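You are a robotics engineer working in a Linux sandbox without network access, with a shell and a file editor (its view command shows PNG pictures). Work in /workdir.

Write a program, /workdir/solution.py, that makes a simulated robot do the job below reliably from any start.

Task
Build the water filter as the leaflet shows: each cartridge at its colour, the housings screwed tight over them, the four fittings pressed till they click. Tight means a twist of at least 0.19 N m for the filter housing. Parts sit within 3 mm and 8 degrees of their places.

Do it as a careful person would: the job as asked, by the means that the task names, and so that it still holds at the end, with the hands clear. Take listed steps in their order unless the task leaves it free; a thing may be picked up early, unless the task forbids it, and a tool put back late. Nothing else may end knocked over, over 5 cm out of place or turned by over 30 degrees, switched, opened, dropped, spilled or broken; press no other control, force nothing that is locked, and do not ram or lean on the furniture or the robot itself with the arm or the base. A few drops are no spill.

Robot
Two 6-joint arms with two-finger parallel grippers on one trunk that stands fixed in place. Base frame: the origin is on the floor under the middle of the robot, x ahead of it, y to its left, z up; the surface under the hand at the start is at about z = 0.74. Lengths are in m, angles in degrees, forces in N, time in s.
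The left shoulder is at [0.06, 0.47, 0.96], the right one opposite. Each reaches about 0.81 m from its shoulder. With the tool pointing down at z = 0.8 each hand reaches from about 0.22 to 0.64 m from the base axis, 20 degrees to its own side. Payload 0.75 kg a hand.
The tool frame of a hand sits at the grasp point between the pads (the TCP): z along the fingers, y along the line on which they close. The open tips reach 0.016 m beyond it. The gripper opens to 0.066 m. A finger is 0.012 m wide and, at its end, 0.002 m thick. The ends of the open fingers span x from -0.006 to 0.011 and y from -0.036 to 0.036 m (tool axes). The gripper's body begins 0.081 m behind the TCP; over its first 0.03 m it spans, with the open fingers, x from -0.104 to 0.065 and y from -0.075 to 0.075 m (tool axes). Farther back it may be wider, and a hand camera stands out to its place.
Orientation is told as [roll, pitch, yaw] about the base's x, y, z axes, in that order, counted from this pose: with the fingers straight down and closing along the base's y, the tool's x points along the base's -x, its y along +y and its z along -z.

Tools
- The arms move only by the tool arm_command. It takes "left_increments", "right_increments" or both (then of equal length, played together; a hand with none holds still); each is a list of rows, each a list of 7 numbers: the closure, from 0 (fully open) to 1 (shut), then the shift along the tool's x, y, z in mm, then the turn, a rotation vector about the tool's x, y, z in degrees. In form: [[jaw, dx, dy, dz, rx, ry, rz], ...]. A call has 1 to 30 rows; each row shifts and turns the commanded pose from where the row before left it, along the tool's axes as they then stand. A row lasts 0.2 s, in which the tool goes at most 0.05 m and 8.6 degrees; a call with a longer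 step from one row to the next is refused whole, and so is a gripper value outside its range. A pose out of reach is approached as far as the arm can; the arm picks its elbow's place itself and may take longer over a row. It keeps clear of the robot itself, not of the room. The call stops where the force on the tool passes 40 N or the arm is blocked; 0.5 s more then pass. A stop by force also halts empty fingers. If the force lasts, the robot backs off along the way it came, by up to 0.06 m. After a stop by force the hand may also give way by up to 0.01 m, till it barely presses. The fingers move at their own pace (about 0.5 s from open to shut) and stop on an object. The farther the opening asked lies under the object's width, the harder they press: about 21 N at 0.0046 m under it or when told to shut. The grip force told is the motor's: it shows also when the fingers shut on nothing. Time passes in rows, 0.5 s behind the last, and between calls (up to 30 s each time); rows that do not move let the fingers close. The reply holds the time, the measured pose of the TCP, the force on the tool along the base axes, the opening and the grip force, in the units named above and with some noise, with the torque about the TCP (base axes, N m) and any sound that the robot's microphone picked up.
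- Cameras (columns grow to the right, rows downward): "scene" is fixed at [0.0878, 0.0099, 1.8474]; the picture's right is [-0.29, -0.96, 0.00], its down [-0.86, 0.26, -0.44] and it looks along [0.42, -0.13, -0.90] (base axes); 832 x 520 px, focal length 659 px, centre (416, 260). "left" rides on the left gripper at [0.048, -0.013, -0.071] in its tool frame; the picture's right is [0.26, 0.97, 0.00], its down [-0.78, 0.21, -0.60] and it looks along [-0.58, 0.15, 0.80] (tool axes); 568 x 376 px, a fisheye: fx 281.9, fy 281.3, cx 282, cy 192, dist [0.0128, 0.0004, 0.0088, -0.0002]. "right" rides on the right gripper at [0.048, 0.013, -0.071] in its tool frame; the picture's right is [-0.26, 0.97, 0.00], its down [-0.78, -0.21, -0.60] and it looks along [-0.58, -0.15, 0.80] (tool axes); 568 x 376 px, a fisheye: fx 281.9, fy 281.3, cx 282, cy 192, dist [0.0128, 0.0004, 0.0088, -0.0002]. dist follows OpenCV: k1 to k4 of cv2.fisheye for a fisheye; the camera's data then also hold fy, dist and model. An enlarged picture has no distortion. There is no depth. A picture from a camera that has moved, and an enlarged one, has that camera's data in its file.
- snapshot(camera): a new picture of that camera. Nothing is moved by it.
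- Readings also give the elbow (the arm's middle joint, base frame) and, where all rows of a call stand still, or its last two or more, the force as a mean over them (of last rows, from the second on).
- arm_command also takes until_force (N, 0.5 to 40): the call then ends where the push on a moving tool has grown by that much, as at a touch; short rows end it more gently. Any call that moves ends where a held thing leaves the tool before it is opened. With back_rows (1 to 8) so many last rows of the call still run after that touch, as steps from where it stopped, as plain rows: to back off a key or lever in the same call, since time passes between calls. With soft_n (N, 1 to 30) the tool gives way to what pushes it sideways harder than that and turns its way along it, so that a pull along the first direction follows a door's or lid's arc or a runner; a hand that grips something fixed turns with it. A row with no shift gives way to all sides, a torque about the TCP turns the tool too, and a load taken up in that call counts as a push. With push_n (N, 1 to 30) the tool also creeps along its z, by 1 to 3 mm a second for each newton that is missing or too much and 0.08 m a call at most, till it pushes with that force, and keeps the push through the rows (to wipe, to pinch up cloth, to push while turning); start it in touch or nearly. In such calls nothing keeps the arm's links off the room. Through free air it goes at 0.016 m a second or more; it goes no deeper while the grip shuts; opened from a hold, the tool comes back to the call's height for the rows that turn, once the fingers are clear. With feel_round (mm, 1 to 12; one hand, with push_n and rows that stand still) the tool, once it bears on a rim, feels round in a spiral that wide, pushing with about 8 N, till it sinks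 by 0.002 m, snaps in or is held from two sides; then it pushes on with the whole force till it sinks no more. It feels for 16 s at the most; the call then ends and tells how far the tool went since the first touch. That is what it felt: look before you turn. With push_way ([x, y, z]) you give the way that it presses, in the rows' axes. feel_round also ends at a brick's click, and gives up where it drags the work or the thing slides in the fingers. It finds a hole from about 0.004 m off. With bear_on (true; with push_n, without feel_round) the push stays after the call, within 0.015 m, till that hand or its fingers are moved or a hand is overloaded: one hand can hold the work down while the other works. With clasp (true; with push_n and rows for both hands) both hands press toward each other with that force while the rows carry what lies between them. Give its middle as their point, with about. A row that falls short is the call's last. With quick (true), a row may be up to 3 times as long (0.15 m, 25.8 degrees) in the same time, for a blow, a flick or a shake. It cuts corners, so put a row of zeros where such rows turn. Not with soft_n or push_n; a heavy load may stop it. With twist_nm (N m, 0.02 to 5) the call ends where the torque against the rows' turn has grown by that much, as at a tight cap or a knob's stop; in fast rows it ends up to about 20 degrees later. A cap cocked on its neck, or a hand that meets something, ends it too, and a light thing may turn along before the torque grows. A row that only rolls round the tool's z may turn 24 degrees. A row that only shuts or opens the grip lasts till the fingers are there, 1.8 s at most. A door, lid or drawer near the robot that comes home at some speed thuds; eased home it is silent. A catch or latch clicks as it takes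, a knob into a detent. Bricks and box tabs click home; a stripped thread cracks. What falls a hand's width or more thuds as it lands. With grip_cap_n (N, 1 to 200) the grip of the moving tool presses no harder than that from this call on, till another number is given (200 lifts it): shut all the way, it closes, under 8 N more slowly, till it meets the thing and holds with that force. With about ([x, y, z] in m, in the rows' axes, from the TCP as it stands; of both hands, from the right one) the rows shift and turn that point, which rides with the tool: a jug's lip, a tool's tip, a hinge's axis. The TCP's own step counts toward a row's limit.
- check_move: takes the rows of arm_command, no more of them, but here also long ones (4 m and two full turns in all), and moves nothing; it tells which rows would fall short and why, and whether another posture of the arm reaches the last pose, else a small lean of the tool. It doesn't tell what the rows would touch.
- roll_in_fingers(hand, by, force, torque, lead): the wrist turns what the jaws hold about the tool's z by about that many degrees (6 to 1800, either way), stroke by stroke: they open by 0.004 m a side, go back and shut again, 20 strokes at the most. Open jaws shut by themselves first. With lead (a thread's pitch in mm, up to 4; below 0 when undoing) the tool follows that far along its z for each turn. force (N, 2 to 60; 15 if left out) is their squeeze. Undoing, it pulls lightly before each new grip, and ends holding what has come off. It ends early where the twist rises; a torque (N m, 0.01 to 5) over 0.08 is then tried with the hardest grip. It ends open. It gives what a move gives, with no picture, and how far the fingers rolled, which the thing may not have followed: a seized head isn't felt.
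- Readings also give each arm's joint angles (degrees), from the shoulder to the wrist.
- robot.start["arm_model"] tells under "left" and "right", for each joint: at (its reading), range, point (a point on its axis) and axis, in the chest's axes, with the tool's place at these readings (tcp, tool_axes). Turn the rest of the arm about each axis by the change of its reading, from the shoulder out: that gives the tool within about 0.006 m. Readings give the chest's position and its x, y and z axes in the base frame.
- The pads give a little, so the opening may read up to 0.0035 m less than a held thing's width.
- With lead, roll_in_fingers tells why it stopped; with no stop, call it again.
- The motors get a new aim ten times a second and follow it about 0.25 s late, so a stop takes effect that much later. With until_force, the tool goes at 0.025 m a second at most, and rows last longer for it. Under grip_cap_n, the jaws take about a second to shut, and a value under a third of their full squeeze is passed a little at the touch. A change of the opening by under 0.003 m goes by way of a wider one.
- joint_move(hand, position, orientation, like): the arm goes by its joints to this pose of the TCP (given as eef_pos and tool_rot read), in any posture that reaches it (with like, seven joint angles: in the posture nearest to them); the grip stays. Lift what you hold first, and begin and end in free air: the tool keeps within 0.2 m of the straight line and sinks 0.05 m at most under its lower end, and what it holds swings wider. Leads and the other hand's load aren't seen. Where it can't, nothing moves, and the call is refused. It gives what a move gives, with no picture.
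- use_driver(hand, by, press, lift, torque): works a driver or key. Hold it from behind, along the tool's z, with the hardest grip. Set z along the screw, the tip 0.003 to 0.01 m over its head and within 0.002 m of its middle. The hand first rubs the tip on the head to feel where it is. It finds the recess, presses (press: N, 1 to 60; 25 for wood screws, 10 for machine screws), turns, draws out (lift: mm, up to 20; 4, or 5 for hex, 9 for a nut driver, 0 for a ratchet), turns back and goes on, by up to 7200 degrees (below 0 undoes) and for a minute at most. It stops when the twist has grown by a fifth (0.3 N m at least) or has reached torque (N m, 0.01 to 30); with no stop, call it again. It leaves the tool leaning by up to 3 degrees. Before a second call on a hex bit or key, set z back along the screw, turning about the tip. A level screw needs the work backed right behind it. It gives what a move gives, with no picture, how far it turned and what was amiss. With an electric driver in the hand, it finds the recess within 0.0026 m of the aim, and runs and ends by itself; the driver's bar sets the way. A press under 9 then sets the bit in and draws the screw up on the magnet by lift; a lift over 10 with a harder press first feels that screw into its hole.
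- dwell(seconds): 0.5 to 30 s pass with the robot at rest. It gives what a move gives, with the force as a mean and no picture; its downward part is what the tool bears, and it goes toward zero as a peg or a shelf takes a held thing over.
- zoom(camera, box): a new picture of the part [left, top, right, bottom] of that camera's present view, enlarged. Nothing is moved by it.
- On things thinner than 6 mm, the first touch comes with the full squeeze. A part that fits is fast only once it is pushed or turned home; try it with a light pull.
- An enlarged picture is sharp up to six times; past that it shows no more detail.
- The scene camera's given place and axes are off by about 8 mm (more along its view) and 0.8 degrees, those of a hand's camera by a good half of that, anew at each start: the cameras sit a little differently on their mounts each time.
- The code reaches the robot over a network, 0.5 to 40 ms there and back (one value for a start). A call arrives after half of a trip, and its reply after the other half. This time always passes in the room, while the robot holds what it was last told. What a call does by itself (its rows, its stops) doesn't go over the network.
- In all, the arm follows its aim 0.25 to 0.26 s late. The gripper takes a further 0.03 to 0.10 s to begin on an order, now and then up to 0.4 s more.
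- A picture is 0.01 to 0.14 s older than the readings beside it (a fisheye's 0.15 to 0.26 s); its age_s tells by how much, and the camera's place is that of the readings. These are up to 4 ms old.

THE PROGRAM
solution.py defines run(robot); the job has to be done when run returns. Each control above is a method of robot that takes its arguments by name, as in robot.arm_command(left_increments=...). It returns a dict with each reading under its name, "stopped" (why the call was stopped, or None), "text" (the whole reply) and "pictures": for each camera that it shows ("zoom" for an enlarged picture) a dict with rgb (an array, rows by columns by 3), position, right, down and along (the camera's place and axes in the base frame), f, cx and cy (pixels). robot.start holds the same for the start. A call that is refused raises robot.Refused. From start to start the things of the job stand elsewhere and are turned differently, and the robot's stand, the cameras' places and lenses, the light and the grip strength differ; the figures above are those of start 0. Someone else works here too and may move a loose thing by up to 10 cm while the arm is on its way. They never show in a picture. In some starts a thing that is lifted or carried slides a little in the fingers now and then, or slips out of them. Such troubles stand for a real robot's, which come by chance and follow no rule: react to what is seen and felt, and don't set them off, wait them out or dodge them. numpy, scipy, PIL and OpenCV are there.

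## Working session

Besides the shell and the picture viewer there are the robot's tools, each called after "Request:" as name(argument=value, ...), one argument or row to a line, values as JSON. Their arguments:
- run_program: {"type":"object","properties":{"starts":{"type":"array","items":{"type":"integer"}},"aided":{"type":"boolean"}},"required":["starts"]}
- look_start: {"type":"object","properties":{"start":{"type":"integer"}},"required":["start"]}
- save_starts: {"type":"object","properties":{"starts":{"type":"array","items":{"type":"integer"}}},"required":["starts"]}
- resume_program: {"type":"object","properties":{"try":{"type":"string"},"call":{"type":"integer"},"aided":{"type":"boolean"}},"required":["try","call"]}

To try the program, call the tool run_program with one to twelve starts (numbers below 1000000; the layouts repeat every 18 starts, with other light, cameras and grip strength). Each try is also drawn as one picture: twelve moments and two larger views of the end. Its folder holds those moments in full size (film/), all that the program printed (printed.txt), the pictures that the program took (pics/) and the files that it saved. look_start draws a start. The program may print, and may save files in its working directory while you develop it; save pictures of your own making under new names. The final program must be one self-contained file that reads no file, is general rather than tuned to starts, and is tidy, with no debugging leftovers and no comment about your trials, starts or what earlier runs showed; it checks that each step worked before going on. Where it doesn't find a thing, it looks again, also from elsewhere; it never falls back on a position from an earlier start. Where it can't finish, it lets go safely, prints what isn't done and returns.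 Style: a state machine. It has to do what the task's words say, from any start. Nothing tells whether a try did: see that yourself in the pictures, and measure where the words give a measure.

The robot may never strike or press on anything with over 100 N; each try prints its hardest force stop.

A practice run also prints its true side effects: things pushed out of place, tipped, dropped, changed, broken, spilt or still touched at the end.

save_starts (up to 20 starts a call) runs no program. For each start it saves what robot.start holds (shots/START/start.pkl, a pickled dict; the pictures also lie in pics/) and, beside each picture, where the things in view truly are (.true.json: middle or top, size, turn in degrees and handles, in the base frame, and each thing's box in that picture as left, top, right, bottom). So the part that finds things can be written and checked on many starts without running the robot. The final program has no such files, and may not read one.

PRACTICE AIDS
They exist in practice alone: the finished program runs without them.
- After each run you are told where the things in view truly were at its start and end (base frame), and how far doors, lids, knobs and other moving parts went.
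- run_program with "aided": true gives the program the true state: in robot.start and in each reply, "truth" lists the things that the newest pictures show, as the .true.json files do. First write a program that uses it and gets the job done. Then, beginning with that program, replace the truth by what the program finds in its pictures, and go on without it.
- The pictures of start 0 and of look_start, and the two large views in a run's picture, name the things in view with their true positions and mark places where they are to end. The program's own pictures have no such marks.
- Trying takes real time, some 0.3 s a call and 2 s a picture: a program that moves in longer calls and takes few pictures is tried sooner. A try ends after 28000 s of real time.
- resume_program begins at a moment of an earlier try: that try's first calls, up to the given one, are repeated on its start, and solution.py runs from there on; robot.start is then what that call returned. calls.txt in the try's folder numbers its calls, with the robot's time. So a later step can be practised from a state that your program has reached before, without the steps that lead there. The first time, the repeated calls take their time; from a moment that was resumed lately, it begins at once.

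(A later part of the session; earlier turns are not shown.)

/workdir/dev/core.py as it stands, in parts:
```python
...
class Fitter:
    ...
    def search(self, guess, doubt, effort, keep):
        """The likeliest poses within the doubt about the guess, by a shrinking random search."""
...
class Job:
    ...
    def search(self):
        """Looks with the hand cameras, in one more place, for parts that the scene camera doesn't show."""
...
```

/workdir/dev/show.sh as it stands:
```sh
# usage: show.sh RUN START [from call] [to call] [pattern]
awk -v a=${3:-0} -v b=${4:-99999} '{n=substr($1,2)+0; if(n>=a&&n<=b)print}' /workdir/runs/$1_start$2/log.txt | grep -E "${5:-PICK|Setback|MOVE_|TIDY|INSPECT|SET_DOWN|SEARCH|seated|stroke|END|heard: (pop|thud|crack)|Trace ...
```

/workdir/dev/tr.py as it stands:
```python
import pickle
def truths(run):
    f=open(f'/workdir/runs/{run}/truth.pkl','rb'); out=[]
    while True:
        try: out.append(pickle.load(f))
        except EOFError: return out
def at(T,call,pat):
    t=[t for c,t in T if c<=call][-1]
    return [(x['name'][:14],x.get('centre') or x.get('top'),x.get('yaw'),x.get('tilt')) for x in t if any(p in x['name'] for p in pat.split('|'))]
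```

```bash
cd /workdir; W=130 sh dev/show.sh 025 99 409 432 "swing|turn |grip|see#" | cut -c1-120; cat > dev/turns.py <<'E'
import re,sys,glob
for d in sorted(glob.glob('/workdir/runs/'+sys.argv[1]+'_start*')):
    rows=[];cur=None
    for l in open(d+'/log.txt'):
        m=re.search(r'stroke (\w+) (\d+) (\d+)',l)
        if m: cur=[f"{m[1][0]}{m[2]}/{m[3]}"]; rows.append(cur); y0=None; tw=[]
        m=re.search(r'swing at \S+ twist (\S+)',l)
        if m and cur: tw.append(float(m[1]))
        m=re.search(r'turn (\d+)\+(-?\d+) (\w+) yaw (\S+)',l)
        if m and cur:
            y=float(m[4]); y0=y if y0 is None else y0; dy=(y-y0+180)%360-180
            if int(m[1])+int(m[2])>1000: cur.append(f"{m[1]}+{m[2]}{m[3][0]}{tw[-1]:.2f}({dy:.0f})")
    for r in rows:
        if len(sys.argv)<3 or not r[0][1:].startswith('0/'): print(d[-2:],*r)
E
python3 dev/turns.py 025 x; python3 dev/turns.py 023 x
```

```text
[409 t730] see#126 filter base True sup 0.77 n 230 st 1.7 [-1.2 0.8 0. ] [0. 0. 0.1]
[409 t730] see#127 filter base True sup 0.79 n 237 st 2.6 [ 1.9 0.2 -0.5] [ 0.3 -0.1 0.1]
[409 t730] turn 1020+65 False yaw -177.8
[412 t734] grip 0 gap 0.0544 28.6 F [6.7, 2.3, 0.0]
[413 t735] swing at -133 twist 0.09 F [ 7.3 5.9 -0.4] err [3.6 1. 3.5]
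[414 t736] swing at -146 twist 0.12 F [8.9 5.9 0.7] err [3. 0.6 3.7]
[415 t737] swing at -159 twist 0.27 F [-6.6 -8. 4.1] err [3.7 0.6 3.3]
[416 t738] swing at -164 twist 0.29 F [ 0.4 -2.5 7.1] err [3.6 0.5 3.4]
[417 t739] swing at -169 twist 0.47 F [-5.9 -6.6 4.1] err [3.8 0.5 3.3]
[418 t740] grip 0.066 gap 0.0658 0.2 F [-7.4, -6.6, -0.3]
[419 t740] see#128 filter base True sup 0.84 n 139 st 3.6 [ 2.9 0.4 -0.3] [ 0. -0. -0.1]
[419 t740] turn 1085+49 True yaw -177.9
[422 t744] grip 0 gap 0.0545 28.7 F [3.2, 1.7, -3.2]
[423 t745] swing at -174 twist 0.24 F [-8.1 -8.7 -0.7] err [ 0.5 0.5 -2.1]
[424 t746] swing at -179 twist 0.50 F [-8.1 -7.7 -0.6] err [ 0.4 1.4 -2.3]
[425 t747] grip 0.066 gap 0.0659 0.0 F [-6.5, -6.5, -2.0]
[426 t747] see#129 filter base False sup 0.22 n 139 st 4.7 [2.9 0.8 0.3] [ 0.1 -0.2 -0.3]
[426 t747] see#130 filter base True sup 0.80 n 166 st 1.9 [-0.3 1.3 0.3] [ 0.2 -0.4 -4.2]
[426 t747] see#131 filter base True sup 0.88 n 145 st 1.0 [ 1.6 1.3 -0.4] [ 0.1 0.1 -4. ]
[426 t747] turn 1134+10 True yaw 178.1
[427 t750] grip 0 gap 0.0551 28.5 F [2.3, 3.3, 7.1]
[428 t751] swing at -184 twist 0.65 F [-7.1 -9.1 0.3] err [ 1. 1.1 -1.5]
[429 t752] grip 0.066 gap 0.0663 0.0 F [-7.2, -8.6, -0.3]
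[430 t752] see#132 filter base False sup 0.12 n 157 st 2.9 [-1.7 0.8 -0.2] [ 0.3 0.1 -0.1]
[430 t752] see#133 filter base True sup 0.86 n 158 st 2.5 [0.9 0.2 0.4] [ 0.4 -0.3 -6.4]
[430 t752] turn 1140+5 True yaw 171.7
[431 t753] grip 0.066 gap 0.0663 0.2 F [-7.1, -6.7, -0.6]
84 r22/160 960+65F-0.03(0) 1025+62T0.60(0) 1087+5T0.68(0) 1092+5T0.55(0)
85 r38/145 995+20F-0.06(-2) 1015+65F-0.03(-2) 1080+18T0.68(-2) 1098+10F0.26(-2) 1108+13T0.71(-2) 1121+10F0.29(-3) 1130+13T0.65(-3) 1143+10F0.27(-3) 1153+13T0.92(-3) 1166+5T0.64(-3)
86 l38/135 945+65F-0.07(-1) 1010+65F0.01(-1) 1075+52T0.42(-1) 1127+5T0.57(-1) 1132+5T0.46(-1)
86 r22/150 995+55F0.01(-0) 1050+36T0.56(0) 1086+5T0.72(-1) 1091+5T0.64(-1)
87 r38/115 995+40F0.17(-4) 1035+57T0.72(-4) 1092+5T0.54(-4) 1097+10F0.21(-4) 1107+13T0.49(-4) 1120+10F0.26(-4) 1130+13T0.51(-4) 1143+10T0.69(-4)
89 l38/85 1000+20F-0.22(1) 1020+65F0.06(2) 1085+13T0.85(2) 1098+10T0.74(1)
89 r38/125 994+65F-0.19(0) 1059+39T0.55(-0) 1098+5T0.75(-0) 1103+5T0.57(-0)
89 r22/165 990+65F-0.02(-0) 1055+44T0.53(-1) 1099+5T0.39(-1) 1104+5T1.04(-1)
92 r22/145 995+20F-0.08(2) 1015+65T0.77(2) 1080+5T0.77(2) 1085+5T0.66(2)
93 r38/100 995+65F-0.21(0) 1060+35T0.71(0) 1095+5T0.38(-1) 1100+5T0.59(-1)
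93 r38/125 995+65F0.14(-0) 1060+36T0.41(-1) 1095+5T0.80(-1) 1100+5T0.59(-1)
96 r30/140 980+65F0.04(1) 1045+41T0.38(1) 1086+5T0.51(-2) 1091+10F0.19(-14)
99 r38/105 945+65F0.06(-1) 1010+40F0.07(-1) 1050+52T0.45(-2) 1101+5T0.45(-2) 1106+10T0.43(-3)
99 r14/170 995+25F-0.07(1) 1020+65F0.15(1) 1085+49T0.47(1) 1134+10T0.50(-3) 1140+5T0.65(-9)
46 r22/155 995+65F0.10(0) 1060+25T0.73(0) 1085+5T0.50(0) 1090+5T0.45(0)
48 r14/155 995+65F0.21(-2) 1060+24F0.20(-2) 1084+18T0.63(-2) 1102+5T0.46(-2)
50 l38/135 945+65F-0.14(1) 1010+65F-0.05(1) 1075+26T0.45(2) 1101+5T0.65(2) 1106+5T0.41(2)
50 r22/145 995+20F0.26(0) 1015+65F0.08(0) 1080+18T0.38(0) 1098+10T0.85(-0)
51 r38/115 995+38F-0.15(-2) 1033+65F-0.03(-2) 1098+18T0.54(-2) 1116+5T0.49(-2)
51 r14/170 994+25F-0.01(-0) 1019+65F0.24(-1) 1084+18T0.53(-1) 1102+5T0.48(-1)
56 r30/155 995+65F-0.15(1) 1060+25F-0.03(1) 1085+65F-0.00(1) 1150+26T0.49(2) 1176+5T0.67(1) 1181+5T0.55(1)
57 r38/95 950+65F-0.09(1) 1015+30F-0.05(1) 1045+44T0.58(0) 1088+10F0.33(-0) 1098+13T0.39(-0) 1111+10T0.38(-0)
57 r38/120 960+65F0.02(0) 1025+55F0.10(0) 1080+26T0.65(-1) 1105+5T0.59(-1) 1110+10F0.18(-1) 1119+13T0.70(-3) 1131+10T0.38(-3)
59 r38/130 994+45F-0.09(-1) 1039+52T0.63(-2) 1090+5T0.61(-4) 1095+10F0.15(-5) 1104+13T0.68(-5) 1117+10T0.38(-5)
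60 r38/110 988+65F-0.05(-3) 1052+45F0.04(-3) 1097+57T0.47(-5) 1152+5T0.70(-6) 1157+5T0.57(-6)
63 r38/120 958+65F-0.15(-2) 1023+55T0.41(-6) 1074+5T0.62(-7)
71 l38/85 1000+20F-0.16(2) 1020+65F0.08(2) 1085+13T0.68(2) 1097+5T0.50(2)
71 r38/125 995+65F-0.04(0) 1060+26T0.72(0) 1086+5T0.50(0) 1091+10F0.28(0) 1101+13T0.64(-0) 1114+5T0.62(-0)
71 r14/160 960+65F-0.03(0) 1025+65T0.77(0) 1090+5T0.60(0) 1095+10T0.65(0)
```

```bash
cd /workdir; W=160 sh dev/show.sh 025 85 570 617 "lower|ease|push|heard|seated|Setback|grip|PICK|stopped|took"; echo; W=160 sh dev/show.sh 025 85 700 740 "lower|ease|push|heard|seated|Setback|grip|PICK|stopped|took"
```

```text
[570 t914] took inlet elbow [ 0.1 -0. -0.1 0.2 0.1 -0.2]
[572 t917] took inlet elbow [ 0.1 -0.1 -0. -0.1 -0.1 -0.1]
[576 t922] push [-0. -0. -5.] F [4.9, -5.5, 3.3] [-100.8 -39.3 -11.1]
[576 t922] ease True 12.4 1.9
[577 t923] lower inlet elbow -> 1.3 aside [0. 0.] off [-2.2 0.7 1.3] sight [ 0.7 -0.4 -0.6]
[578 t924] push [-0. -0. -6.] F [6.2, -5.6, 10.0] [-102.3 -38. -12.1]
[579 t926] push [ -0. -0. -11.] F [6.1, -6.1, 15.4] [-102. -38. -12.9]
[580 t927] !! heard: snap 
[580 t927] push [ -0. -0. -17.] F [6.4, -6.7, 19.2] [-102.5 -37.7 -13.4]
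[581 t928] push [-0. -0. -1.5] F [6.2, -6.4, 6.0] [-102.7 -37.6 -13.3]
[582 t929] grip 0.032 gap 0.0326 0.0 F [-2.5, 3.3, 1.9]
[584 t931] seated inlet elbow True [-103.6 -37.6 -11.9] tilt 0.3 yaw 169.7
[584 t931] Setback: the inlet elbow does not sit in its place.
[586 t931] PICK inlet elbow left w18 43>43 filter base c3.4
[594 t948] grip 0 gap 0.0173 32.8 F [3.8, -6.6, 0.5]
[597 t953] !! heard: pop 
[598 t953] took filter base [-2.7 4.7 0.2 -0. -0.1 1.4]
[606 t964] push [-0. -0. -5.] F [3.0, -2.9, 3.6] [-99.7 -40.2 -9.8]
[606 t964] ease True 12.1 3.2
[607 t965] lower inlet elbow -> 0.6 aside [0. 0.] off [-2.2 1.3 0.6] sight [ 0.7 -0.4 -0.6]
[608 t966] push [-0. -0. -6.] F [9.7, -10.6, 10.9] [-102.2 -38.5 -12.6]
[609 t967] push [ -0. -0. -11.] F [4.8, -5.1, 15.3] [-101.8 -38.6 -12.7]
[610 t968] push [ -0. -0. -17.] F [7.7, -6.7, 19.4] [-102. -38.5 -13.3]
[611 t969] push [ -0. -0. -24.] F [6.3, -6.7, 25.7] [-100.5 -39.5 -17.5]
[612 t970] !! stopped in row 3 (left hand): the force on the tool passed its limit at 47 N (the readings are from after the 
[612 t970] push [ -0. -0. -32.] F [-2.1, 1.3, 2.5] [-95.5 -44.1 -27. ]
[613 t972] push [-0. -0. -1.5] F [3.7, -3.4, 3.1] [-95.5 -44.2 -26.9]
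[614 t972] grip 0.032 gap 0.032 0.0 F [1.2, -2.8, 1.7]
[616 t974] seated inlet elbow False [-95.4 -44.2 -26.9] tilt 0.5 yaw 179.6
[616 t974] Setback: the inlet elbow does not sit in its place.

[702 t1104] push [-0. -0. -5.] F [3.5, -4.2, 3.8] [-101.2 -39.3 -8.2]
[702 t1104] ease True 11.1 4.8
[704 t1106] lower inlet elbow -> 0.9 aside [0. 0.] off [-2.2 1.1 0.9] sight [ 0.7 -0.4 -0.6]
[705 t1107] push [-0. -0. -6.] F [2.9, -1.8, 12.8] [-102. -38.4 -12.4]
[706 t1108] push [ -0. -0. -11.] F [2.1, -1.0, 16.9] [-102.1 -38.3 -12.4]
[707 t1109] push [ -0. -0. -17.] F [6.2, -6.8, 22.7] [-102.5 -37.9 -12.5]
[708 t1110] push [ -0. -0. -24.] F [11.9, -12.6, 28.7] [-102.7 -37.9 -13.4]
[709 t1112] push [ -0. -0. -32.] F [7.4, -8.0, 31.6] [-101.7 -38.2 -15.6]
[710 t1113] push [-0. -0. -1.5] F [-1.1, 1.0, 9.0] [-102.2 -37.9 -15.6]
[711 t1114] grip 0.032 gap 0.0322 0.0 F [0.1, -0.8, 2.8]
[713 t1115] took inlet elbow [ -1.5 -1.4 6. 1.7 1.5 -21.2]
[713 t1115] seated inlet elbow True [-100.8 -38.1 -9.5] tilt 1.4 yaw 159.5
[713 t1115] Setback: the inlet elbow does not sit in its place.
[715 t1115] PICK inlet elbow left w18 43>43 filter base c3.2
[717 t1125] took inlet elbow [ 1.4 -0.2 -0.8 0.3 -0.4 -0.5]
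[719 t1127] took inlet elbow [ 0. -0. -0.6 -0.4 -0.7 -0.1]
[723 t1132] grip 0 gap 0.0164 33.2 F [0.9, -0.1, -0.3]
[734 t1146] lower inlet elbow -> 1.1 aside [0. 0.] off [ 0.7 -1.6 1.1] sight [ 0.7 -0.4 -0.6]
[735 t1147] !! heard: snap 
[735 t1147] push [-0. -0. -6.] F [6.7, -5.9, 9.0] [-105.4 -36.6 -13.1]
[736 t1148] push [-0. -0. -1.5] F [6.5, -7.6, 8.2] [-105.6 -36.5 -13.1]
[737 t1149] grip 0.032 gap 0.0325 0.1 F [-0.3, -0.2, 1.0]
[739 t1150] seated inlet elbow True [-105.4 -37.1 -13.2] tilt 0.5 yaw -179.8
[740 t1150] PICK spout right w25 24>24 table c7.0
```

```bash
cd /workdir; W=160 sh dev/show.sh 025 85 798 880 "lower|ease|push|heard|seated|Setback|grip|PICK|stopped|took"; echo;  W=160 sh dev/show.sh 025 91 595 640 "lower|ease|push|heard|seated|Setback|grip|PICK|stopped|took|line"
```

```text
[803 t1264] push [-0. -0. -5.] F [0.5, 4.5, 10.6] [102.2 -41.7 1.7]
[804 t1265] push [-0. -0. -9.] F [-1.3, -1.8, 14.9] [102.1 -41.8 1.7]
[804 t1265] ease False 14.0 14.1
[804 t1265] lower spout -> 14.1 aside [0. 0.] off [ 2.5 3.5 14.1] sight [ 0.9 -0.3 -0.4]
[811 t1273] !! heard: snap 
[811 t1273] lower spout -> 1.2 aside [-0.9 0.2] off [-1.1 0.5 1.2] sight [ 0.9 -0.3 -0.4]
[812 t1274] push [-0. -0. -1.5] F [-1.5, 0.1, 8.2] [105. -38.1 -11.2]
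[813 t1276] !! heard: pop 
[813 t1276] grip 0.0389 gap 0.0384 0.0 F [-0.4, -0.6, 0.7]
[815 t1278] seated spout True [103. -37.5 -11.6] tilt 1.2 yaw -90.8
[815 t1278] Setback: the spout does not sit in its place.
[817 t1278] PICK spout right w25 52>51 filter base c0.9
[823 t1285] !! heard: snap 
[823 t1285] grip 0 gap 0.0233 33.1 F [-0.9, 4.5, 4.4]
[824 t1287] !! heard: pop 
[833 t1296] push [-0. -0. -5.] F [0.5, 4.5, 10.2] [102.8 -40.9 1.6]
[834 t1297] push [-0. -0. -9.] F [0.4, -0.4, 13.6] [102.8 -40.5 1.1]
[834 t1297] ease False 14.1 13.5
[834 t1297] lower spout -> 13.5 aside [0. 0.] off [ 1.5 2.3 13.5] sight [ 0.9 -0.2 -0.3]
[840 t1304] push [-0. -0. -5.] F [0.5, 3.8, 10.2] [102.4 -38.8 1.6]
[841 t1305] push [-0. -0. -9.] F [0.4, 4.5, 15.0] [102.5 -38.8 0.5]
[841 t1305] ease False 14.0 12.9
[841 t1305] lower spout -> 12.9 aside [-0.8 -0. ] off [ 1.5 0.6 12.9] sight [ 0.9 -0.3 -0.3]
[846 t1311] push [-0. -0. -5.] F [1.1, 5.9, 10.2] [103.9 -40.8 0.5]
[847 t1312] push [-0. -0. -9.] F [0.8, 2.5, 15.5] [103.8 -40.7 0.4]
[847 t1312] ease False 13.0 12.8
[847 t1312] lower spout -> 12.8 aside [-1.1 0.1] off [ 0.6 2.7 12.8] sight [ 0.9 -0.3 -0.3]
[853 t1318] push [-0. -0. -5.] F [0.1, 5.4, 9.6] [103. -40.3 1.5]
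[854 t1319] push [-0. -0. -9.] F [-0.1, 2.3, 14.3] [103. -40.3 1.4]
[854 t1319] ease False 13.9 13.8
[854 t1319] lower spout -> 13.8 aside [-0.8 0.2] off [ 1.3 2.1 13.8] sight [ 0.9 -0.3 -0.3]
[863 t1330] push [-0. -0. -5.] F [-0.2, 2.1, 9.7] [104.2 -39.2 1.4]
[864 t1330] push [-0. -0. -9.] F [1.6, 6.2, 15.6] [104.2 -39.2 1.3]
[864 t1330] ease False 13.8 13.7
[864 t1330] lower spout -> 13.7 aside [-0.9 -0. ] off [-0. 1.2 13.7] sight [ 0.9 -0.3 -0.3]
[870 t1337] push [-0. -0. -5.] F [3.6, 7.5, 3.6] [108. -37.6 -7.9]
[870 t1337] ease True 11.0 4.5
[872 t1339] !! heard: snap 
[872 t1339] lower spout -> 1.0 aside [-1.5 -0.1] off [-2.7 0.7 1. ] sight [ 0.9 -0.3 -0.3]
[873 t1340] push [-0. -0. -1.5] F [-1.2, -2.3, 9.5] [106.4 -38.2 -11.6]
[874 t1341] grip 0.0389 gap 0.0385 0.0 F [-0.2, 0.9, -0.2]
[876 t1343] seated spout True [105.7 -38. -12.4] tilt 0.2 yaw -91.2

[597 t985] line z 0.8157 err [-0.4 0.7 -0.5] [ 0.1 -0. 0.2] F [-3.5, -0.4, 1.7]
[598 t985] took filter base [-0.5 -0.1 0. 0. 0. 0. ]
[599 t987] line z 0.8154 err [-1.3 0.1 -0.7] [-0.1 0.2 -0.2] F [0.9, 0.8, 1.9]
[600 t988] line z 0.8154 err [-1.3 -1.2 -0.6] [-0.1 0.2 0.1] F [-4.7, -0.6, 0.9]
[601 t989] line z 0.8056 err [ 0.8 -0. 1.4] [ 0.1 -0.2 -0.3] F [-4.8, -1.2, 2.3]
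[602 t990] line z 0.7996 err [0.7 0.5 1.4] [ 0.2 -0.2 -0.2] F [-3.0, -0.2, 1.8]
[603 t991] !! heard: snap 
[603 t991] line z 0.7942 err [0.7 0.7 3.1] [ 0.3 -0.4 -0. ] F [-6.7, -0.2, 7.0]
[603 t991] lower spout -> -0.9 aside [0. 0.] off [ 1. 0.9 -0.9] sight [-0.1 0.3 -1. ]
[604 t992] push [-0. -0. -1.5] F [4.1, 0.7, 5.3] [102.9 -37.5 -13.5]
[605 t994] !! heard: pop 
[605 t994] grip 0.0389 gap 0.0384 0.0 F [-1.2, 1.1, 0.7]
[606 t995] line z 0.8415 err [ 0.3 -0.8 0.2] [-0.3 -0.1 -0.2] F [-0.6, 0.1, -4.3]
[607 t995] seated spout True [104.6 -37.5 -12.1] tilt 2.8 yaw -93.0
[607 t995] Setback: the spout does not sit in its place.
[609 t995] PICK spout right w25 42>43 filter base c0.7
[612 t1000] line z 0.8165 err [-0.9 0.7 0.5] [0.3 0.3 0.1] F [0.3, -0.1, 3.1]
[614 t1002] line z 0.7995 err [-1.5 0.4 0.2] [-0.1 0.4 0.3] F [0.8, 0.1, 2.8]
[615 t1003] line z 0.7995 err [-0.3 0.1 -0.8] [-0.1 -0.2 0. ] F [2.8, 0.2, 1.6]
[616 t1004] grip 0 gap 0.0236 21.0 F [1.6, 0.6, 2.9]
[617 t1006] line z 0.8437 err [-1.3 -1.2 -1.9] [-0.3 0.1 -0.1] F [-1.7, -0.1, -5.6]
[619 t1008] line z 0.8324 err [-0.4 0.7 0.5] [-0. 0. -0.] F [-5.3, 0.0, 1.3]
[621 t1010] line z 0.8151 err [-1. -0.7 -0.3] [0. 0.2 0.2] F [0.8, 0.4, 2.1]
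[623 t1012] line z 0.8151 err [-0.2 0. -0. ] [0.4 0.1 0. ] F [3.0, 0.1, -4.2]
[624 t1014] line z 0.8052 err [0.6 0.6 0.4] [-0.1 -0.2 -0.5] F [1.9, 0.1, 2.9]
[625 t1015] line z 0.7992 err [0.5 0.4 1.1] [ 0.1 -0.2 -0.2] F [-4.2, -0.3, 2.9]
[626 t1016] !! heard: snap 
[626 t1016] line z 0.7938 err [0.5 0.7 2.8] [ 0.1 -0.5 0. ] F [-10.8, -2.1, 11.5]
[626 t1016] lower spout -> -1.2 aside [0. 0.] off [ 0.7 0.7 -1.2] sight [-0.1 0.3 -1. ]
[627 t1017] push [-0. -0. -1.5] F [2.1, -0.4, 8.7] [103. -37.6 -13.8]
[628 t1019] grip 0.0389 gap 0.0385 0.1 F [-0.1, 0.2, 0.2]
[629 t1021] line z 0.842 err [1.4 0.3 0.9] [ 0.1 -0.4 -0.3] F [0.4, -0.2, -4.8]
[630 t1021] seated spout True [103.7 -38.2 -13.8] tilt 0.7 yaw -91.8
[632 t1026] took filter base [ 0.3 -0.3 -0. 0. -0.3 0. ]
```

```bash
cd /workdir; cat src/f_arm.py
```

```text
# -------------------------------------------------------------------------------------- arms

SHOULDERS = {"left": np.array([0.06, 0.47, 0.96]), "right": np.array([0.06, -0.47, 0.96])}
UPPER_ARM, UPPER_ARM_BEND = np.hypot(0.05955, 0.3), np.arctan2(0.05955, 0.3)
FOREARM, HAND = 0.3, 0.2
STRETCH = 0.6025        # from shoulder to wrist; beyond this the arm follows poorly
WRIST_TO_TOOL = np.array([[0, 0, 1.0], [0, 1, 0], [-1, 0, 0]])
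TOOL_DOWN = np.diag([-1.0, 1, -1])
JOINT_LOW = np.array([-100, -60, 31, -125, 14, -165]) * DEG
JOINT_HIGH = np.array([100, 69, 160, 125, 120, 165]) * DEG
STRAIGHT = 42 * DEG     # below this the elbow is nearly straight, and the arm needs short rows
FRICTION = np.array([[0.13, 0.42, 0.42, 0.16, 0.17, 0.18], [0, 0.78, 0, 0, 0, 0]]) * DEG       # at rest, and per unit of load
SAG = np.array([0, -1.37, -0.6, -4, -1, 0]) * DEG
STIFFNESS = np.array([165.0, 230, 280, 60, 170, 11])          # N m per radian
OPEN = 0.066


def chain(shoulder, angles):
    """The tool pose at these joint angles, and each joint's axis and a point on it."""
    waist = rot_z(angles[0])
    elbow = shoulder + waist @ rot_y(angles[1] + UPPER_ARM_BEND) @ (UP * UPPER_ARM)
    forearm = waist @ rot_y(angles[1] + angles[2] - np.pi / 2)
    wrist = elbow + forearm[:, 0] * FOREARM
    hand = forearm @ rot_x(angles[3]) @ rot_y(angles[4])
    tool = hand @ rot_x(angles[5]) @ WRIST_TO_TOOL
    axes = np.array([UP, waist[:, 1], waist[:, 1], forearm[:, 0], hand[:, 1], hand[:, 0]])
    return frame(tool, wrist + tool[:, 2] * HAND), axes, np.array([shoulder, shoulder, elbow, wrist, wrist, wrist])


def joint_angles(shoulder, poses, stretch=STRETCH):
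    """Joint angles for tool poses, with the elbow up, the wrist bent forward and no farther out than this."""
    tool = poses[..., :3, :3]
    x, y, z = np.moveaxis(poses[..., :3, 3] - tool[..., 2] * HAND - shoulder, -1, 0)
    waist, out = np.arctan2(y, x), np.hypot(x, y)
    span = np.hypot(out, z)
    out, z, span = (length * np.minimum(stretch / span, 1) for length in (out, z, span))
    rise = np.arctan2(z, out) + np.arccos(np.clip((UPPER_ARM ** 2 + span ** 2 - FOREARM ** 2) / (2 * UPPER_ARM * span), -1, 1))
    pitch = np.arctan2(UPPER_ARM * np.sin(rise) - z, out - UPPER_ARM * np.cos(rise))
    ahead = np.stack([np.cos(waist) * np.cos(pitch), np.sin(waist) * np.cos(pitch), -np.sin(pitch)], -1)
    left = np.stack([-np.sin(waist), np.cos(waist), 0 * waist], -1)
    wrist = np.stack([ahead, left, np.cross(ahead, left)], -2) @ tool @ WRIST_TO_TOOL.T
    lift = np.pi / 2 - rise - UPPER_ARM_BEND
    return np.stack([waist, lift, pitch + np.pi / 2 - lift, np.arctan2(wrist[..., 1, 0], -wrist[..., 2, 0]),
                     np.arccos(np.clip(wrist[..., 0, 0], -1, 1)), np.arctan2(wrist[..., 0, 1], wrist[..., 0, 2])], -1)


def joint_margin(angles):
    return np.minimum(angles - JOINT_LOW, JOINT_HIGH - angles).min(-1)


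def play(angles):
    """The least and the greatest lead of the motors' aim at which the joints stay at these angles."""
    tool, axes, places = chain(np.zeros(3), angles)
    masses = np.array([places[2], places[3], apply(tool, (0, 0, -0.1))])
    shares = np.array([[1, 0.6, 1]] * 2 + [[0, 0.6, 1]] + [[0, 0, 1]] * 3)
    loads = np.sum(shares * np.sum(np.cross(UP, masses - places[:, None]) * axes[:, None], -1), 1)
    return SAG * loads + np.outer((-1, 1), FRICTION[0] + FRICTION[1] * np.abs(loads))


def drive(aims, rest=0, **options):
    """Leads each arm's motors through its aims, all together.  False: they were stopped or fell short."""
    stations = {arm: arm.stations(way) for arm, way in aims.items()}
    count = max(map(len, stations.values())) - 1 + rest
    stations = {arm: way + way[-1:] * (count + 1 - len(way)) for arm, way in stations.items()}
    for first in range(0, count, 30):
        pieces = {arm: way[first:first + 31] for arm, way in stations.items()}
        rows = {arm.side + "_increments": arm.rows(piece) for arm, piece in pieces.items()}
        reply = next(iter(aims)).robot.arm_command(**rows, **options)
        arrived = not reply["stopped"] and "out of reach" not in reply["text"]
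        for arm, piece in pieces.items():
            arm.take(reply)
            arm.aim, arm.aim_known = (piece[-1], arm.aim_known) if arrived else (arm.readings, False)
        if not arrived:
            return False
    return True


class Arm:
    """One arm: its calibration, and motion that makes up for the friction in its joints."""

    CALIBRATION = np.diag([*(np.array([0.8, 0.6, 0.5, 2, 1.5, 2]) * DEG), *[2.5 * MM] * 3])
    SLACK = spread(0.5 * MM, tilt=0.15 * DEG)

    def __init__(self, robot, belief, side):
        self.robot, self.belief, self.side = robot, belief, side
        self.errors = np.zeros(15)      # joint offsets, shift of the shoulder, unexplained twist
        self.slots = belief.enrol(self, 15)
        self.slack_slots = slice(self.slots.start + 9, self.slots.stop)
        belief.fade(slice(self.slots.start, self.slack_slots.start), 0.0, self.CALIBRATION)
        belief.fade(self.slack_slots, 0.0, self.SLACK)
        self.trim = np.zeros((2, 6))    # what the joints' play differs from the usual near this posture
        self.jaw, self.held, self.readings = 0.0, None, None
        self.calibrated = self.clicked = False
        self.take(robot.start)
        self.aim = self.readings                # what the motors were last told
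        self.aim_known = False
        self.lens = robot.start["pictures"][side]
        self.mount = inverse(self.read_pose(robot.start)) @ camera_pose(self.lens)
        doubt = twist_map(np.zeros(3), np.zeros(3), self.mount[:3, :3]) @ spread(2.7 * MM, 4.5 * MM, 0.3 * DEG)
        self.camera = Camera(belief, self.mount, doubt, self)

    # -- where the tool is

    def read_pose(self, reply):
        turn = Rotation.from_euler("xyz", reply[self.side + "_tool_rot"], degrees=True).as_matrix()
        return frame(turn @ TOOL_DOWN, reply[self.side + "_eef_pos"])

    def take(self, reply):
        self.reply, self.gap = reply, reply[self.side + "_finger_gap"]
        for line in reply["text"].splitlines():
            for sound in re.findall("snap|click|pop", line) if line.startswith("heard") else []:
                self.clicked = sound != "pop"
        self.note(self.read_pose(reply))

    def note(self, read_pose):
        readings = joint_angles(SHOULDERS[self.side], read_pose, np.inf)
        if self.readings is not None:
            share = np.exp(-norm(wrap(readings - self.readings)) / 0.8)
            self.errors[9:] *= share
            self.trim *= share
            self.belief.fade(self.slack_slots, share, self.SLACK * np.sqrt(1 - share ** 2))
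        self.readings = readings

    @property
    def shoulder(self):
        return SHOULDERS[self.side] + self.errors[6:9]

    @property
    def angles(self):
        return self.readings + self.errors[:6]

    @property
    def pose(self):
        return self.tool_at(self.angles)

    def tool_at(self, angles):
        pose = chain(self.shoulder, angles)[0]
        return moved(pose, self.errors[9:], pose[:3, 3])

    def solve(self, pose):
        return joint_angles(self.shoulder, moved(pose, -self.errors[9:], pose[:3, 3]))

    def joint_twists(self, point):
        _, axes, places = chain(self.shoulder, self.angles)
        return np.vstack([np.cross(axes, point - places).T, axes.T])

    def jacobian(self, point):
        jacobian = np.zeros((6, Belief.SIZE))
        slack = twist_map(self.pose[:3, 3], point, np.eye(3))
        jacobian[:, self.slots] = np.hstack([self.joint_twists(point), np.eye(6, 3), slack])
        return jacobian

    def correct(self, step):
        self.errors += step

    @property
    def force(self):
        return np.array(self.reply[self.side + "_contact_force"])

    @property
    def twist(self):
        """The torque that resists a turn about the tool's z."""
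        return -self.pose[:3, 2] @ self.reply[self.side + "_wrist_torque"]

    # -- motion

    def reset_aim(self):
        """Rows only shift the motors' aim; this sets it outright."""
        aim = self.readings + play(self.readings).mean(0)
        pose = chain(SHOULDERS[self.side], aim)[0]
        turn = Rotation.from_matrix(pose[:3, :3] @ TOOL_DOWN).as_euler("xyz", degrees=True)
        try:
            self.take(self.robot.joint_move(hand=self.side, position=pose[:3, 3].tolist(), orientation=turn.tolist(),
                                            like=list(self.reply[self.side + "_joint angles"])))
        except self.robot.Refused:
            return
        self.aim_known = not self.reply["stopped"]
        self.aim = aim if self.aim_known else self.readings

    def stations(self, aims):
        """The motors' aim now and after each row, on a way through these joint readings."""
        stations = [self.aim]
        for goal in aims:
            change = np.abs(goal - stations[-1])
            if change[:5].any():
                samples = [chain(self.shoulder, angles)[0] for angles in np.linspace(stations[-1], goal, 7)]
                strides = [np.max(np.divide(gap_between(a, b), (0.044, 8 * DEG))) for a, b in zip(samples, samples[1:])]
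                pace = (4 if min(goal[2], stations[-1][2]) < STRAIGHT else 11) * DEG
                count = int(max(6 * max(strides), change.max() / (11 * DEG), change[1:3].max() / pace)) + 1
            else:
                count = int(change[5] / (23 * DEG)) + 1
            stations += list(np.linspace(stations[-1], goal, count + 1)[1:])
        return stations

    def rows(self, stations):
        poses = [chain(SHOULDERS[self.side], angles)[0] for angles in stations]
        steps = [inverse(a) @ b for a, b in zip(poses, poses[1:])]
        return [[self.jaw, *np.round([*step[:3, 3] / MM, *rotvec(step[:3, :3]) / DEG], 6).tolist()] for step in steps]

    def command(self, aims, rest=0, **options):
        return drive({self: aims}, rest, **options)

    def lead_for(self, force, point):
        """How far the aim must lead the joints for the tool to exert this force at this point."""
        return self.joint_twists(point)[:3].T @ force / STIFFNESS

    def aims(self, path, careful=False):
        """The aims that take the joints through these true angles; careful first takes up their play."""
        here, aims = self.readings, []
        low, high = np.sort(play(here) + self.trim, 0)
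        side = np.clip((self.aim - here - low) / np.maximum(high - low, 1e-6), 0, 1)
        for goal in np.array(path) - self.errors[:6]:
            side = np.where(np.abs(goal - here) > 0.05 * DEG, goal > here, side)
            low, high = np.sort(play(goal) + self.trim, 0)
            lead = low + side * (high - low)
            if careful and not aims and np.abs(here + lead - self.aim).max() > 0.4 * DEG:
                aims.append(here + lead)
            aims.append(goal + lead)
            here = goal
        return aims

    def follow(self, path, rest=0, careful=False, **options):
        return self.command(self.aims(path, careful), rest, **options)

    def straight(self, goal, count):
        start = self.pose
        return [self.solve(blend(start, goal, (k + 1) / count)) for k in range(count)]

    def line(self, goal, step=0.02, rest=0, free=True, **options):
        """Moves straight to the pose, about this far in each row; in free air, it learns from the miss."""
        angles, end = self.angles, self.solve(goal)
        distance, angle = gap_between(self.pose, goal)
        arrived = self.follow(self.straight(goal, int(max(distance / step, angle / (6 * DEG))) + 1), rest, True, **options)
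        if arrived and free:
            ways = np.where(np.abs(end - angles) > 0.05 * DEG, np.sign(end - angles), 0)
            short = np.clip(end - self.angles, -0.4 * DEG, 0.4 * DEG) * np.abs(ways)
            self.trim += short * np.where([ways < 0, ways > 0], 0.75, 0.35)
        return arrived

    def settle(self, goal, tolerance, point=(0, 0, 0), tries=3):
        """Corrects the pose until this point of the tool is within the tolerance."""
        for _ in range(tries):
            if norm(apply(self.pose, point) - apply(goal, point)) < tolerance or not self.line(goal, rest=1):
                break

    def roll(self, angle, **options):
        return self.command([self.aim + np.eye(6)[5] * angle], **options)

    def grip(self, opening, **options):
        self.jaw = float(np.clip(1 - opening / OPEN, 0, 1))
        self.command([], rest=1, **options)

    def push(self, force, point, rows=3, rest=0):
        """Leans on what the tool touches, with this force at this point and no torque."""
        lead, band = self.lead_for(force, point), play(self.readings)
        way = self.lead_for(unit(force) * 25, point)
        goal = self.readings + lead + np.clip(band.mean(0) + way, *band)
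        return self.command(np.linspace(self.aim, goal, rows + 1)[1:], rest)

    # -- seeing

    def shape(self):
        """The arm's links and hand, roughly, as they hide things from the scene camera."""
        tool, _, places = chain(self.shoulder, self.angles)
        shape = Shape().hull(np.vstack([apply(tool, gripper_balls(self.gap)[0]) + 0.02 * way for way in (*np.eye(3), *-np.eye(3))]) / MM)
        for a, b in zip(places[1:4] / MM, np.array([*places[2:4], apply(tool, (0, 0, -0.1))]) / MM):
            shape.lathe([(-40, 55), (norm(b - a) + 20, 55)], a, b - a)
        return shape

    def look(self, points, least=0.2):
        """An enlarged picture from the hand camera that takes in these points."""
        time.sleep(0.3)         # a picture is older than the readings beside it, so the arm must have come to rest
        local = apply(inverse(self.camera.pose), points)
        flat = np.clip(local[:, :2] / np.maximum(local[:, 2:], 0.01), (-1.3, -0.75), (1.3, 0.75))
        (u, v), half = (flat.min(0) + flat.max(0)) / 2, max(np.ptp(flat, axis=0).max() / 2, least)
        ends = np.array([(u - half, v), (u + half, v)])
        ends *= (self.lens["f"] * np.arctan(norm(ends)) / np.maximum(norm(ends), 1e-9))[:, None]
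        height, width = self.lens["rgb"].shape[:2]
        left, right = np.clip(ends[:, 0] + self.lens["cx"], 0, width).tolist()
        middle = float(np.clip(ends[:, 1].mean() + self.lens["cy"], 12, height - 12))
        picture = self.robot.zoom(camera=self.side, box=[left, middle - 10, right, middle + 10])["pictures"]["zoom"]
        self.note(camera_pose(picture) @ inverse(self.mount))
        return View(picture, self.camera)
```

```bash
cd /workdir; cat dev/t37.py; cat > dev/snaps.py <<'E'
import re,sys,glob,collections
C=collections.Counter()
for run in sys.argv[1:]:
  for d in sorted(glob.glob('/workdir/runs/'+run+'_start*')):
    L=open(d+'/log.txt').read().split('\n'); kind=None; state=None
    for i,l in enumerate(L):
        m=re.search(r'PICK (.*?) (left|right) w(\d+) (\d+)>(\d+)',l)
        if m: kind=m[1]+' w'+m[3]; lean=m[5]
        m=re.search(r'\] ([A-Z_]{3,}) ',l)
        if m: state=m[1]
        if 'heard' in l:
            nx=[x for x in L[i+1:i+3] if '!!' not in x][0].split('] ',1)[1].strip()
            what=l.split('heard: ')[1].strip()
            if what=='snap':
                m=re.search(r'push \[.*?(-\d+\.?\d*) *\]',nx); C[kind,m[1] if m else nx.split()[0]]+=1
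            else: print(d[-10:],l.split(']')[0],what,state,kind,lean,'|',nx[:60])
for k in sorted(C): print(k,C[k])
E
python3 dev/snaps.py 023 025
```

```text
import glob,re,numpy as np
from tr import *
for d in sorted(glob.glob('/workdir/runs/02[23]_start*')):
    run=d.split('/')[-1]
    try: T=truths(run)
    except Exception: continue
    L=open(d+'/log.txt').read().splitlines(); out=[]
    for name,pat,ref in (('inlet elbow','elbow',180),('spout','spout',-90)):
        s=[l for l in L if 'seated '+name in l]
        for l in s:
            c=int(l[1:].split()[0]); yaw=float(l.split('yaw')[1]); tilt=l.split('tilt')[1].split()[0]
            try: t=at(T,c+3,pat)[0][2]-at(T,c+3,'filter base')[0][2]
            except Exception: t=np.nan
            out.append(f"{pat[:2]} {(yaw-ref+180)%360-180:.1f}/{(t+180)%360-180:.0f} t{tilt}")
    print(run[2:3],run[-2:],*out,sep=' | ')
23_start51 [699 t1012 pop PICK spout w25 34 | line z 0.8517 err [-0.8 -0.9 -3.4] [-0.   0.1  0.2] F [-1.5,
25_start85 [597 t953 pop PUT inlet elbow w18 43 | line z 0.8486 err [0.4 0.7 3.7] [ 0.2 -0.2  0.1] F [1.1, -1.
25_start85 [813 t1276 pop SEAT spout w25 43 | grip 0.0389 gap 0.0384 0.0 F [-0.4, -0.6, 0.7]
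25_start85 [824 t1287 pop PICK spout w25 51 | line z 0.8479 err [ 0.6 -1.  -1.4] [-0.1 -0.1  0.1] F [0.2, 
25_start91 [605 t994 pop SEAT spout w25 43 | grip 0.0389 gap 0.0384 0.0 F [-1.2, 1.1, 0.7]
('inlet elbow w18', '-17.') 1
('inlet elbow w18', '-5.') 2
('inlet elbow w18', '-6.') 3
('inlet elbow w18', 'line') 4
('inlet elbow w34', '-9.') 1
('inlet elbow w34', 'line') 13
('spout w25', '-6.') 1
('spout w25', '-9.') 5
('spout w25', 'grip') 1
('spout w25', 'line') 17
('spout w9', '-6.') 1
('spout w9', 'line') 2
('tap knob w26', '-17.') 1
('tap knob w26', '-6.') 5
('tap knob w26', 'line') 18
('vent stopper w16', '-11.') 3
('vent stopper w16', '-6.') 4
('vent stopper w16', '-9.') 1
('vent stopper w16', 'line') 16
```

```bash
cd /workdir; W=140 sh dev/show.sh 025 85 557 616 "see#.*elbow|PICK|seated"; W=140 sh dev/show.sh 025 85 660 713 "see#.*elbow|PICK|seated|Setback"; W=140 sh dev/show.sh 025 85 855 907 "see#.*spout|seated|not there|INSPECT|TIDY"
```

```text
[557 t882] PICK inlet elbow left w18 43>43 filter base c3.7
[560 t899] see#177 inlet elbow True sup 0.94 n 214 st 0.7 [-0.3 -0.1 -0.2] [-0.5 0.5 -0.5]
[562 t901] see#178 inlet elbow True sup 0.93 n 197 st 0.4 [ 0.1 0. -0.4] [ 0.4 -0.4 0. ]
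[568 t908] see#179 inlet elbow True sup 0.95 n 284 st 0.8 [-0. 0.8 0.1] [-1.1 -0. -0.2]
[570 t914] see#181 inlet elbow True sup 0.88 n 110 st 0.4 [ 0.1 -0. -0.1] [ 0.2 0.1 -0.2]
[570 t914] see#182 inlet elbow True sup 0.92 n 111 st 1.4 [-0.1 -0.6 -0.1] [ 0.1 -0. -8.6]
[572 t917] see#184 inlet elbow True sup 0.84 n 108 st 0.3 [ 0.1 -0.1 -0. ] [-0.1 -0.1 -0.1]
[572 t917] see#185 inlet elbow True sup 0.90 n 108 st 1.3 [-0.2 -0.6 0. ] [-0.3 -0.1 -8.4]
[584 t931] see#187 inlet elbow True sup 0.92 n 136 st 4.0 [ 0.7 -1.6 1.3] [ 1.2 0.5 -10.7]
[584 t931] seated inlet elbow True [-103.6 -37.6 -11.9] tilt 0.3 yaw 169.7
[586 t931] PICK inlet elbow left w18 43>43 filter base c3.4
[588 t941] see#188 inlet elbow True sup 0.91 n 208 st 0.9 [ 0.3 0.3 -0.3] [ 0.4 0.5 -0.4]
[590 t943] see#189 inlet elbow True sup 0.91 n 156 st 0.5 [ 0.1 -0. -0.1] [-0.4 -0.3 -0.1]
[596 t950] see#190 inlet elbow True sup 0.97 n 203 st 1.1 [ 0.6 -0.9 -0.3] [-1.2 -0.8 -1. ]
[598 t953] see#193 inlet elbow True sup 0.91 n 116 st 1.0 [ 0.6 -0.4 -0.4] [ 0.6 0.5 -0.1]
[600 t956] see#195 inlet elbow True sup 0.93 n 115 st 0.5 [ 0.3 -0.2 -0.2] [ 0.1 0.2 -0. ]
[602 t958] see#197 inlet elbow True sup 0.93 n 113 st 0.4 [ 0.2 -0.1 -0.1] [-0.4 -0.2 0.2]
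[616 t974] see#199 inlet elbow False sup 0.28 n 99 st 2.0 [-0.8 -1.8 -0. ] [ 1.5 -0.2 0.9]
[616 t974] see#200 inlet elbow False sup 0.57 n 65 st 3.2 [ 7.4 8.7 -3.6] [-1.5 16.4 -1.1]
[616 t974] seated inlet elbow False [-95.4 -44.2 -26.9] tilt 0.5 yaw 179.6
[660 t1035] PICK inlet elbow left w18 43>43 filter base c3.2
[662 t1046] see#214 inlet elbow True sup 0.94 n 199 st 0.4 [-0.2 -0. -0.6] [-0.5 -0.4 -0. ]
[664 t1047] see#215 inlet elbow True sup 0.92 n 182 st 0.4 [-0. -0.1 0. ] [-0.3 -0.1 0.1]
[671 t1055] see#216 inlet elbow True sup 0.94 n 279 st 2.0 [-1.5 -0.2 0. ] [ 0.5 0.3 -4.8]
[671 t1055] Setback: the inlet elbow can't be put there as it is held.
[673 t1065] see#218 inlet elbow True sup 0.94 n 122 st 1.1 [-0.6 0.1 -0.5] [ 0.9 -0.2 -1.4]
[675 t1067] see#220 inlet elbow True sup 0.94 n 113 st 0.5 [-0.3 -0. -0.2] [ 0.2 0.1 -0.5]
[677 t1069] see#222 inlet elbow True sup 0.93 n 112 st 0.2 [ 0. 0. -0.] [ 0. -0.2 -0.3]
[684 t1077] see#223 inlet elbow True sup 0.92 n 210 st 0.3 [-0.2 -0.2 -0.1] [ 0.2 -0.1 0.4]
[686 t1077] PICK inlet elbow left w18 43>43 filter base c3.2
[688 t1083] see#224 inlet elbow True sup 0.93 n 212 st 1.3 [-0.3 0.6 -0.6] [ 0.1 -0. -0.2]
[690 t1085] see#225 inlet elbow True sup 0.95 n 197 st 0.6 [-0.2 -0.2 -0.2] [-0.3 0.1 0.2]
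[694 t1089] see#226 inlet elbow True sup 0.91 n 281 st 0.8 [-0.6 -0.1 0.5] [ 0. -0.7 -0. ]
[696 t1096] see#228 inlet elbow True sup 0.87 n 115 st 0.3 [0.1 0.1 0.1] [ 0. -0. -0.]
[696 t1096] see#229 inlet elbow True sup 0.89 n 115 st 0.7 [-0.1 -0.1 0.1] [-0.1 -0.1 -4.2]
[698 t1098] see#231 inlet elbow True sup 0.87 n 104 st 0.2 [-0. 0.1 0.1] [-0.2 -0.1 0.2]
[698 t1098] see#232 inlet elbow True sup 0.92 n 105 st 1.9 [-0.4 -0.7 0.1] [ -0.1 -0.4 -12.5]
[713 t1115] see#234 inlet elbow False sup 0.41 n 116 st 2.8 [ 1.3 -1.8 1.5] [ 1.2 -1.1 -4.5]
[713 t1115] see#235 inlet elbow True sup 0.83 n 133 st 2.9 [-1.5 -1.4 6. ] [ 1.7 1.5 -21.2]
[713 t1115] seated inlet elbow True [-100.8 -38.1 -9.5] tilt 1.4 yaw 159.5
[713 t1115] Setback: the inlet elbow does not sit in its place.
[857 t1321] see#287 spout True sup 0.93 n 196 st 0.5 [ 0.1 -0. 0.2] [ 0.2 0.5 -0. ]
[859 t1324] see#289 spout True sup 0.92 n 201 st 0.4 [-0.2 0.1 -0. ] [-0. -0.3 0. ]
[866 t1332] see#291 spout True sup 0.93 n 200 st 0.4 [ 0. -0. -0.] [-0.1 0.1 -0.1]
[876 t1343] see#293 spout True sup 0.85 n 199 st 1.7 [ 1.6 -0.6 -0.9] [ 0.1 0.6 -1.5]
[876 t1343] seated spout True [105.7 -38. -12.4] tilt 0.2 yaw -91.2
[876 t1343] INSPECT 
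[880 t1352] TIDY 
[904 t1387] TIDY 
```

```bash
cd /workdir; cat > dev/yaws.py <<'E'
import re,sys,glob,numpy as np
for run in sys.argv[1:]:
  for d in sorted(glob.glob('/workdir/runs/'+run+'_start*')):
    rows=[];head=None;state=None
    for l in open(d+'/log.txt'):
        m=re.search(r'PICK (inlet elbow|spout) (left|right) w(\d+) (\d+)>(\d+) (\w+)',l)
        if 'PICK' in l: head=m and f"{m[1][:2]} w{m[3]} {m[5]}"; rows=[]; last=None
        m=re.search(r'\] ([A-Z_]{3,}) ',l)
        if m: state=m[1]
        m=re.search(r'\[(\d+) .*see#\d+ (inlet elbow|spout) (\w+) sup (\S+) n (\d+) st \S+ \[.*?\] \[(.*?)\]',l)
        if m and head and state=='PUT':
            yaw=float(m[6].split()[2])
            if last and last[0]==m[1]: rows.append(f"{last[1]:.2f}>{float(m[4]):.2f}:{yaw:.0f}")
            last=(m[1],float(m[4]))
        m=re.search(r'seated (inlet elbow|spout) (\w+).*yaw (\S+)',l)
        if m and head:
            e=(float(m[3])-(180 if m[1][0]=='i' else -90)+180)%360-180
            print(d[-10:-8]+d[-2:],head,f'=> {e:.1f}',*rows[:5]); head=None
E
python3 dev/yaws.py 023 025; cd dev; python3 t37.py | tail -12
```

```text
2346 in w34 16 => -0.5
2346 sp w25 35 => 0.3
2347 in w34 8 => -0.7 0.89>0.90:-0
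2347 sp w25 51 => -3.0
2348 in w34 8 => 0.5
2348 sp w25 34 => 1.8
2350 in w34 7 => -0.8
2350 sp w25 34 => 0.2
2351 in w34 8 => 0.0 0.89>0.89:-0
2351 sp w25 51 => 7.5
2351 sp w25 34 => -0.3
2352 in w34 16 => -1.2
2352 sp w25 34 => -0.1
2356 in w18 33 => 0.9
2356 sp w25 33 => -2.3
2357 in w18 33 => -0.6
2357 sp w9 23 => 0.5
2359 in w18 58 => -2.3
2359 sp w25 43 => -0.6
2360 in w18 50 => 0.1
2360 sp w25 33 => 0.3
2363 in w18 50 => 0.2
2363 sp w25 34 => 2.5
2371 in w34 16 => 0.1
2371 sp w25 43 => 0.0
2584 in w34 8 => -0.6
2584 sp w25 51 => 1.4
2585 in w18 43 => -10.3 0.88>0.92:-9 0.84>0.90:-8
2585 in w18 43 => -0.4
2585 in w18 43 => -20.5 0.87>0.89:-4 0.87>0.92:-12
2585 in w18 43 => 0.2
2585 sp w25 43 => -0.8
2585 sp w25 51 => -1.2
2586 in w34 7 => -0.4
2586 sp w25 34 => -0.5
2587 in w18 33 => 0.5
2587 sp w9 24 => -0.5
2588 in w34 8 => -1.0
2588 sp w25 51 => 2.2
2589 in w34 16 => -0.6
2589 sp w25 34 => -1.4
2591 in w34 24 => -0.3
2591 sp w25 43 => -3.0
2591 sp w25 43 => -1.8
2592 in w34 8 => 0.2
2592 sp w25 50 => 0.3
2593 in w18 33 => 0.2
2593 sp w9 24 => 0.0
2594 in w34 16 => 0.1
2594 sp w25 51 => -0.5
2596 in w18 57 => -0.6
2596 sp w25 51 => 0.6
3 | 46 | el -0.5/1 t0.6 | sp 0.3/0 t0.9
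3 | 47 | el -0.7/0 t1.4 | sp -3.0/-3 t2.2
3 | 48 | el 0.5/1 t1.0 | sp 1.8/1 t0.9
3 | 50 | el -0.8/0 t0.1 | sp 0.2/0 t1.1
3 | 51 | el 0.0/1 t0.8 | sp 7.5/8 t2.0 | sp -0.3/0 t1.0
3 | 52 | el -1.2/-1 t1.3 | sp -0.1/0 t1.1
3 | 56 | el 0.9/1 t1.6 | sp -2.3/-1 t1.3
3 | 57 | el -0.6/-1 t1.0 | sp 0.5/0 t0.3
3 | 59 | el -2.3/-3 t0.2 | sp -0.6/-1 t0.1
3 | 60 | el 0.1/0 t1.3 | sp 0.3/1 t0.9
3 | 63 | el 0.2/0 t0.5 | sp 2.5/2 t1.0
3 | 71 | el 0.1/0 t0.6 | sp 0.0/0 t2.0
```

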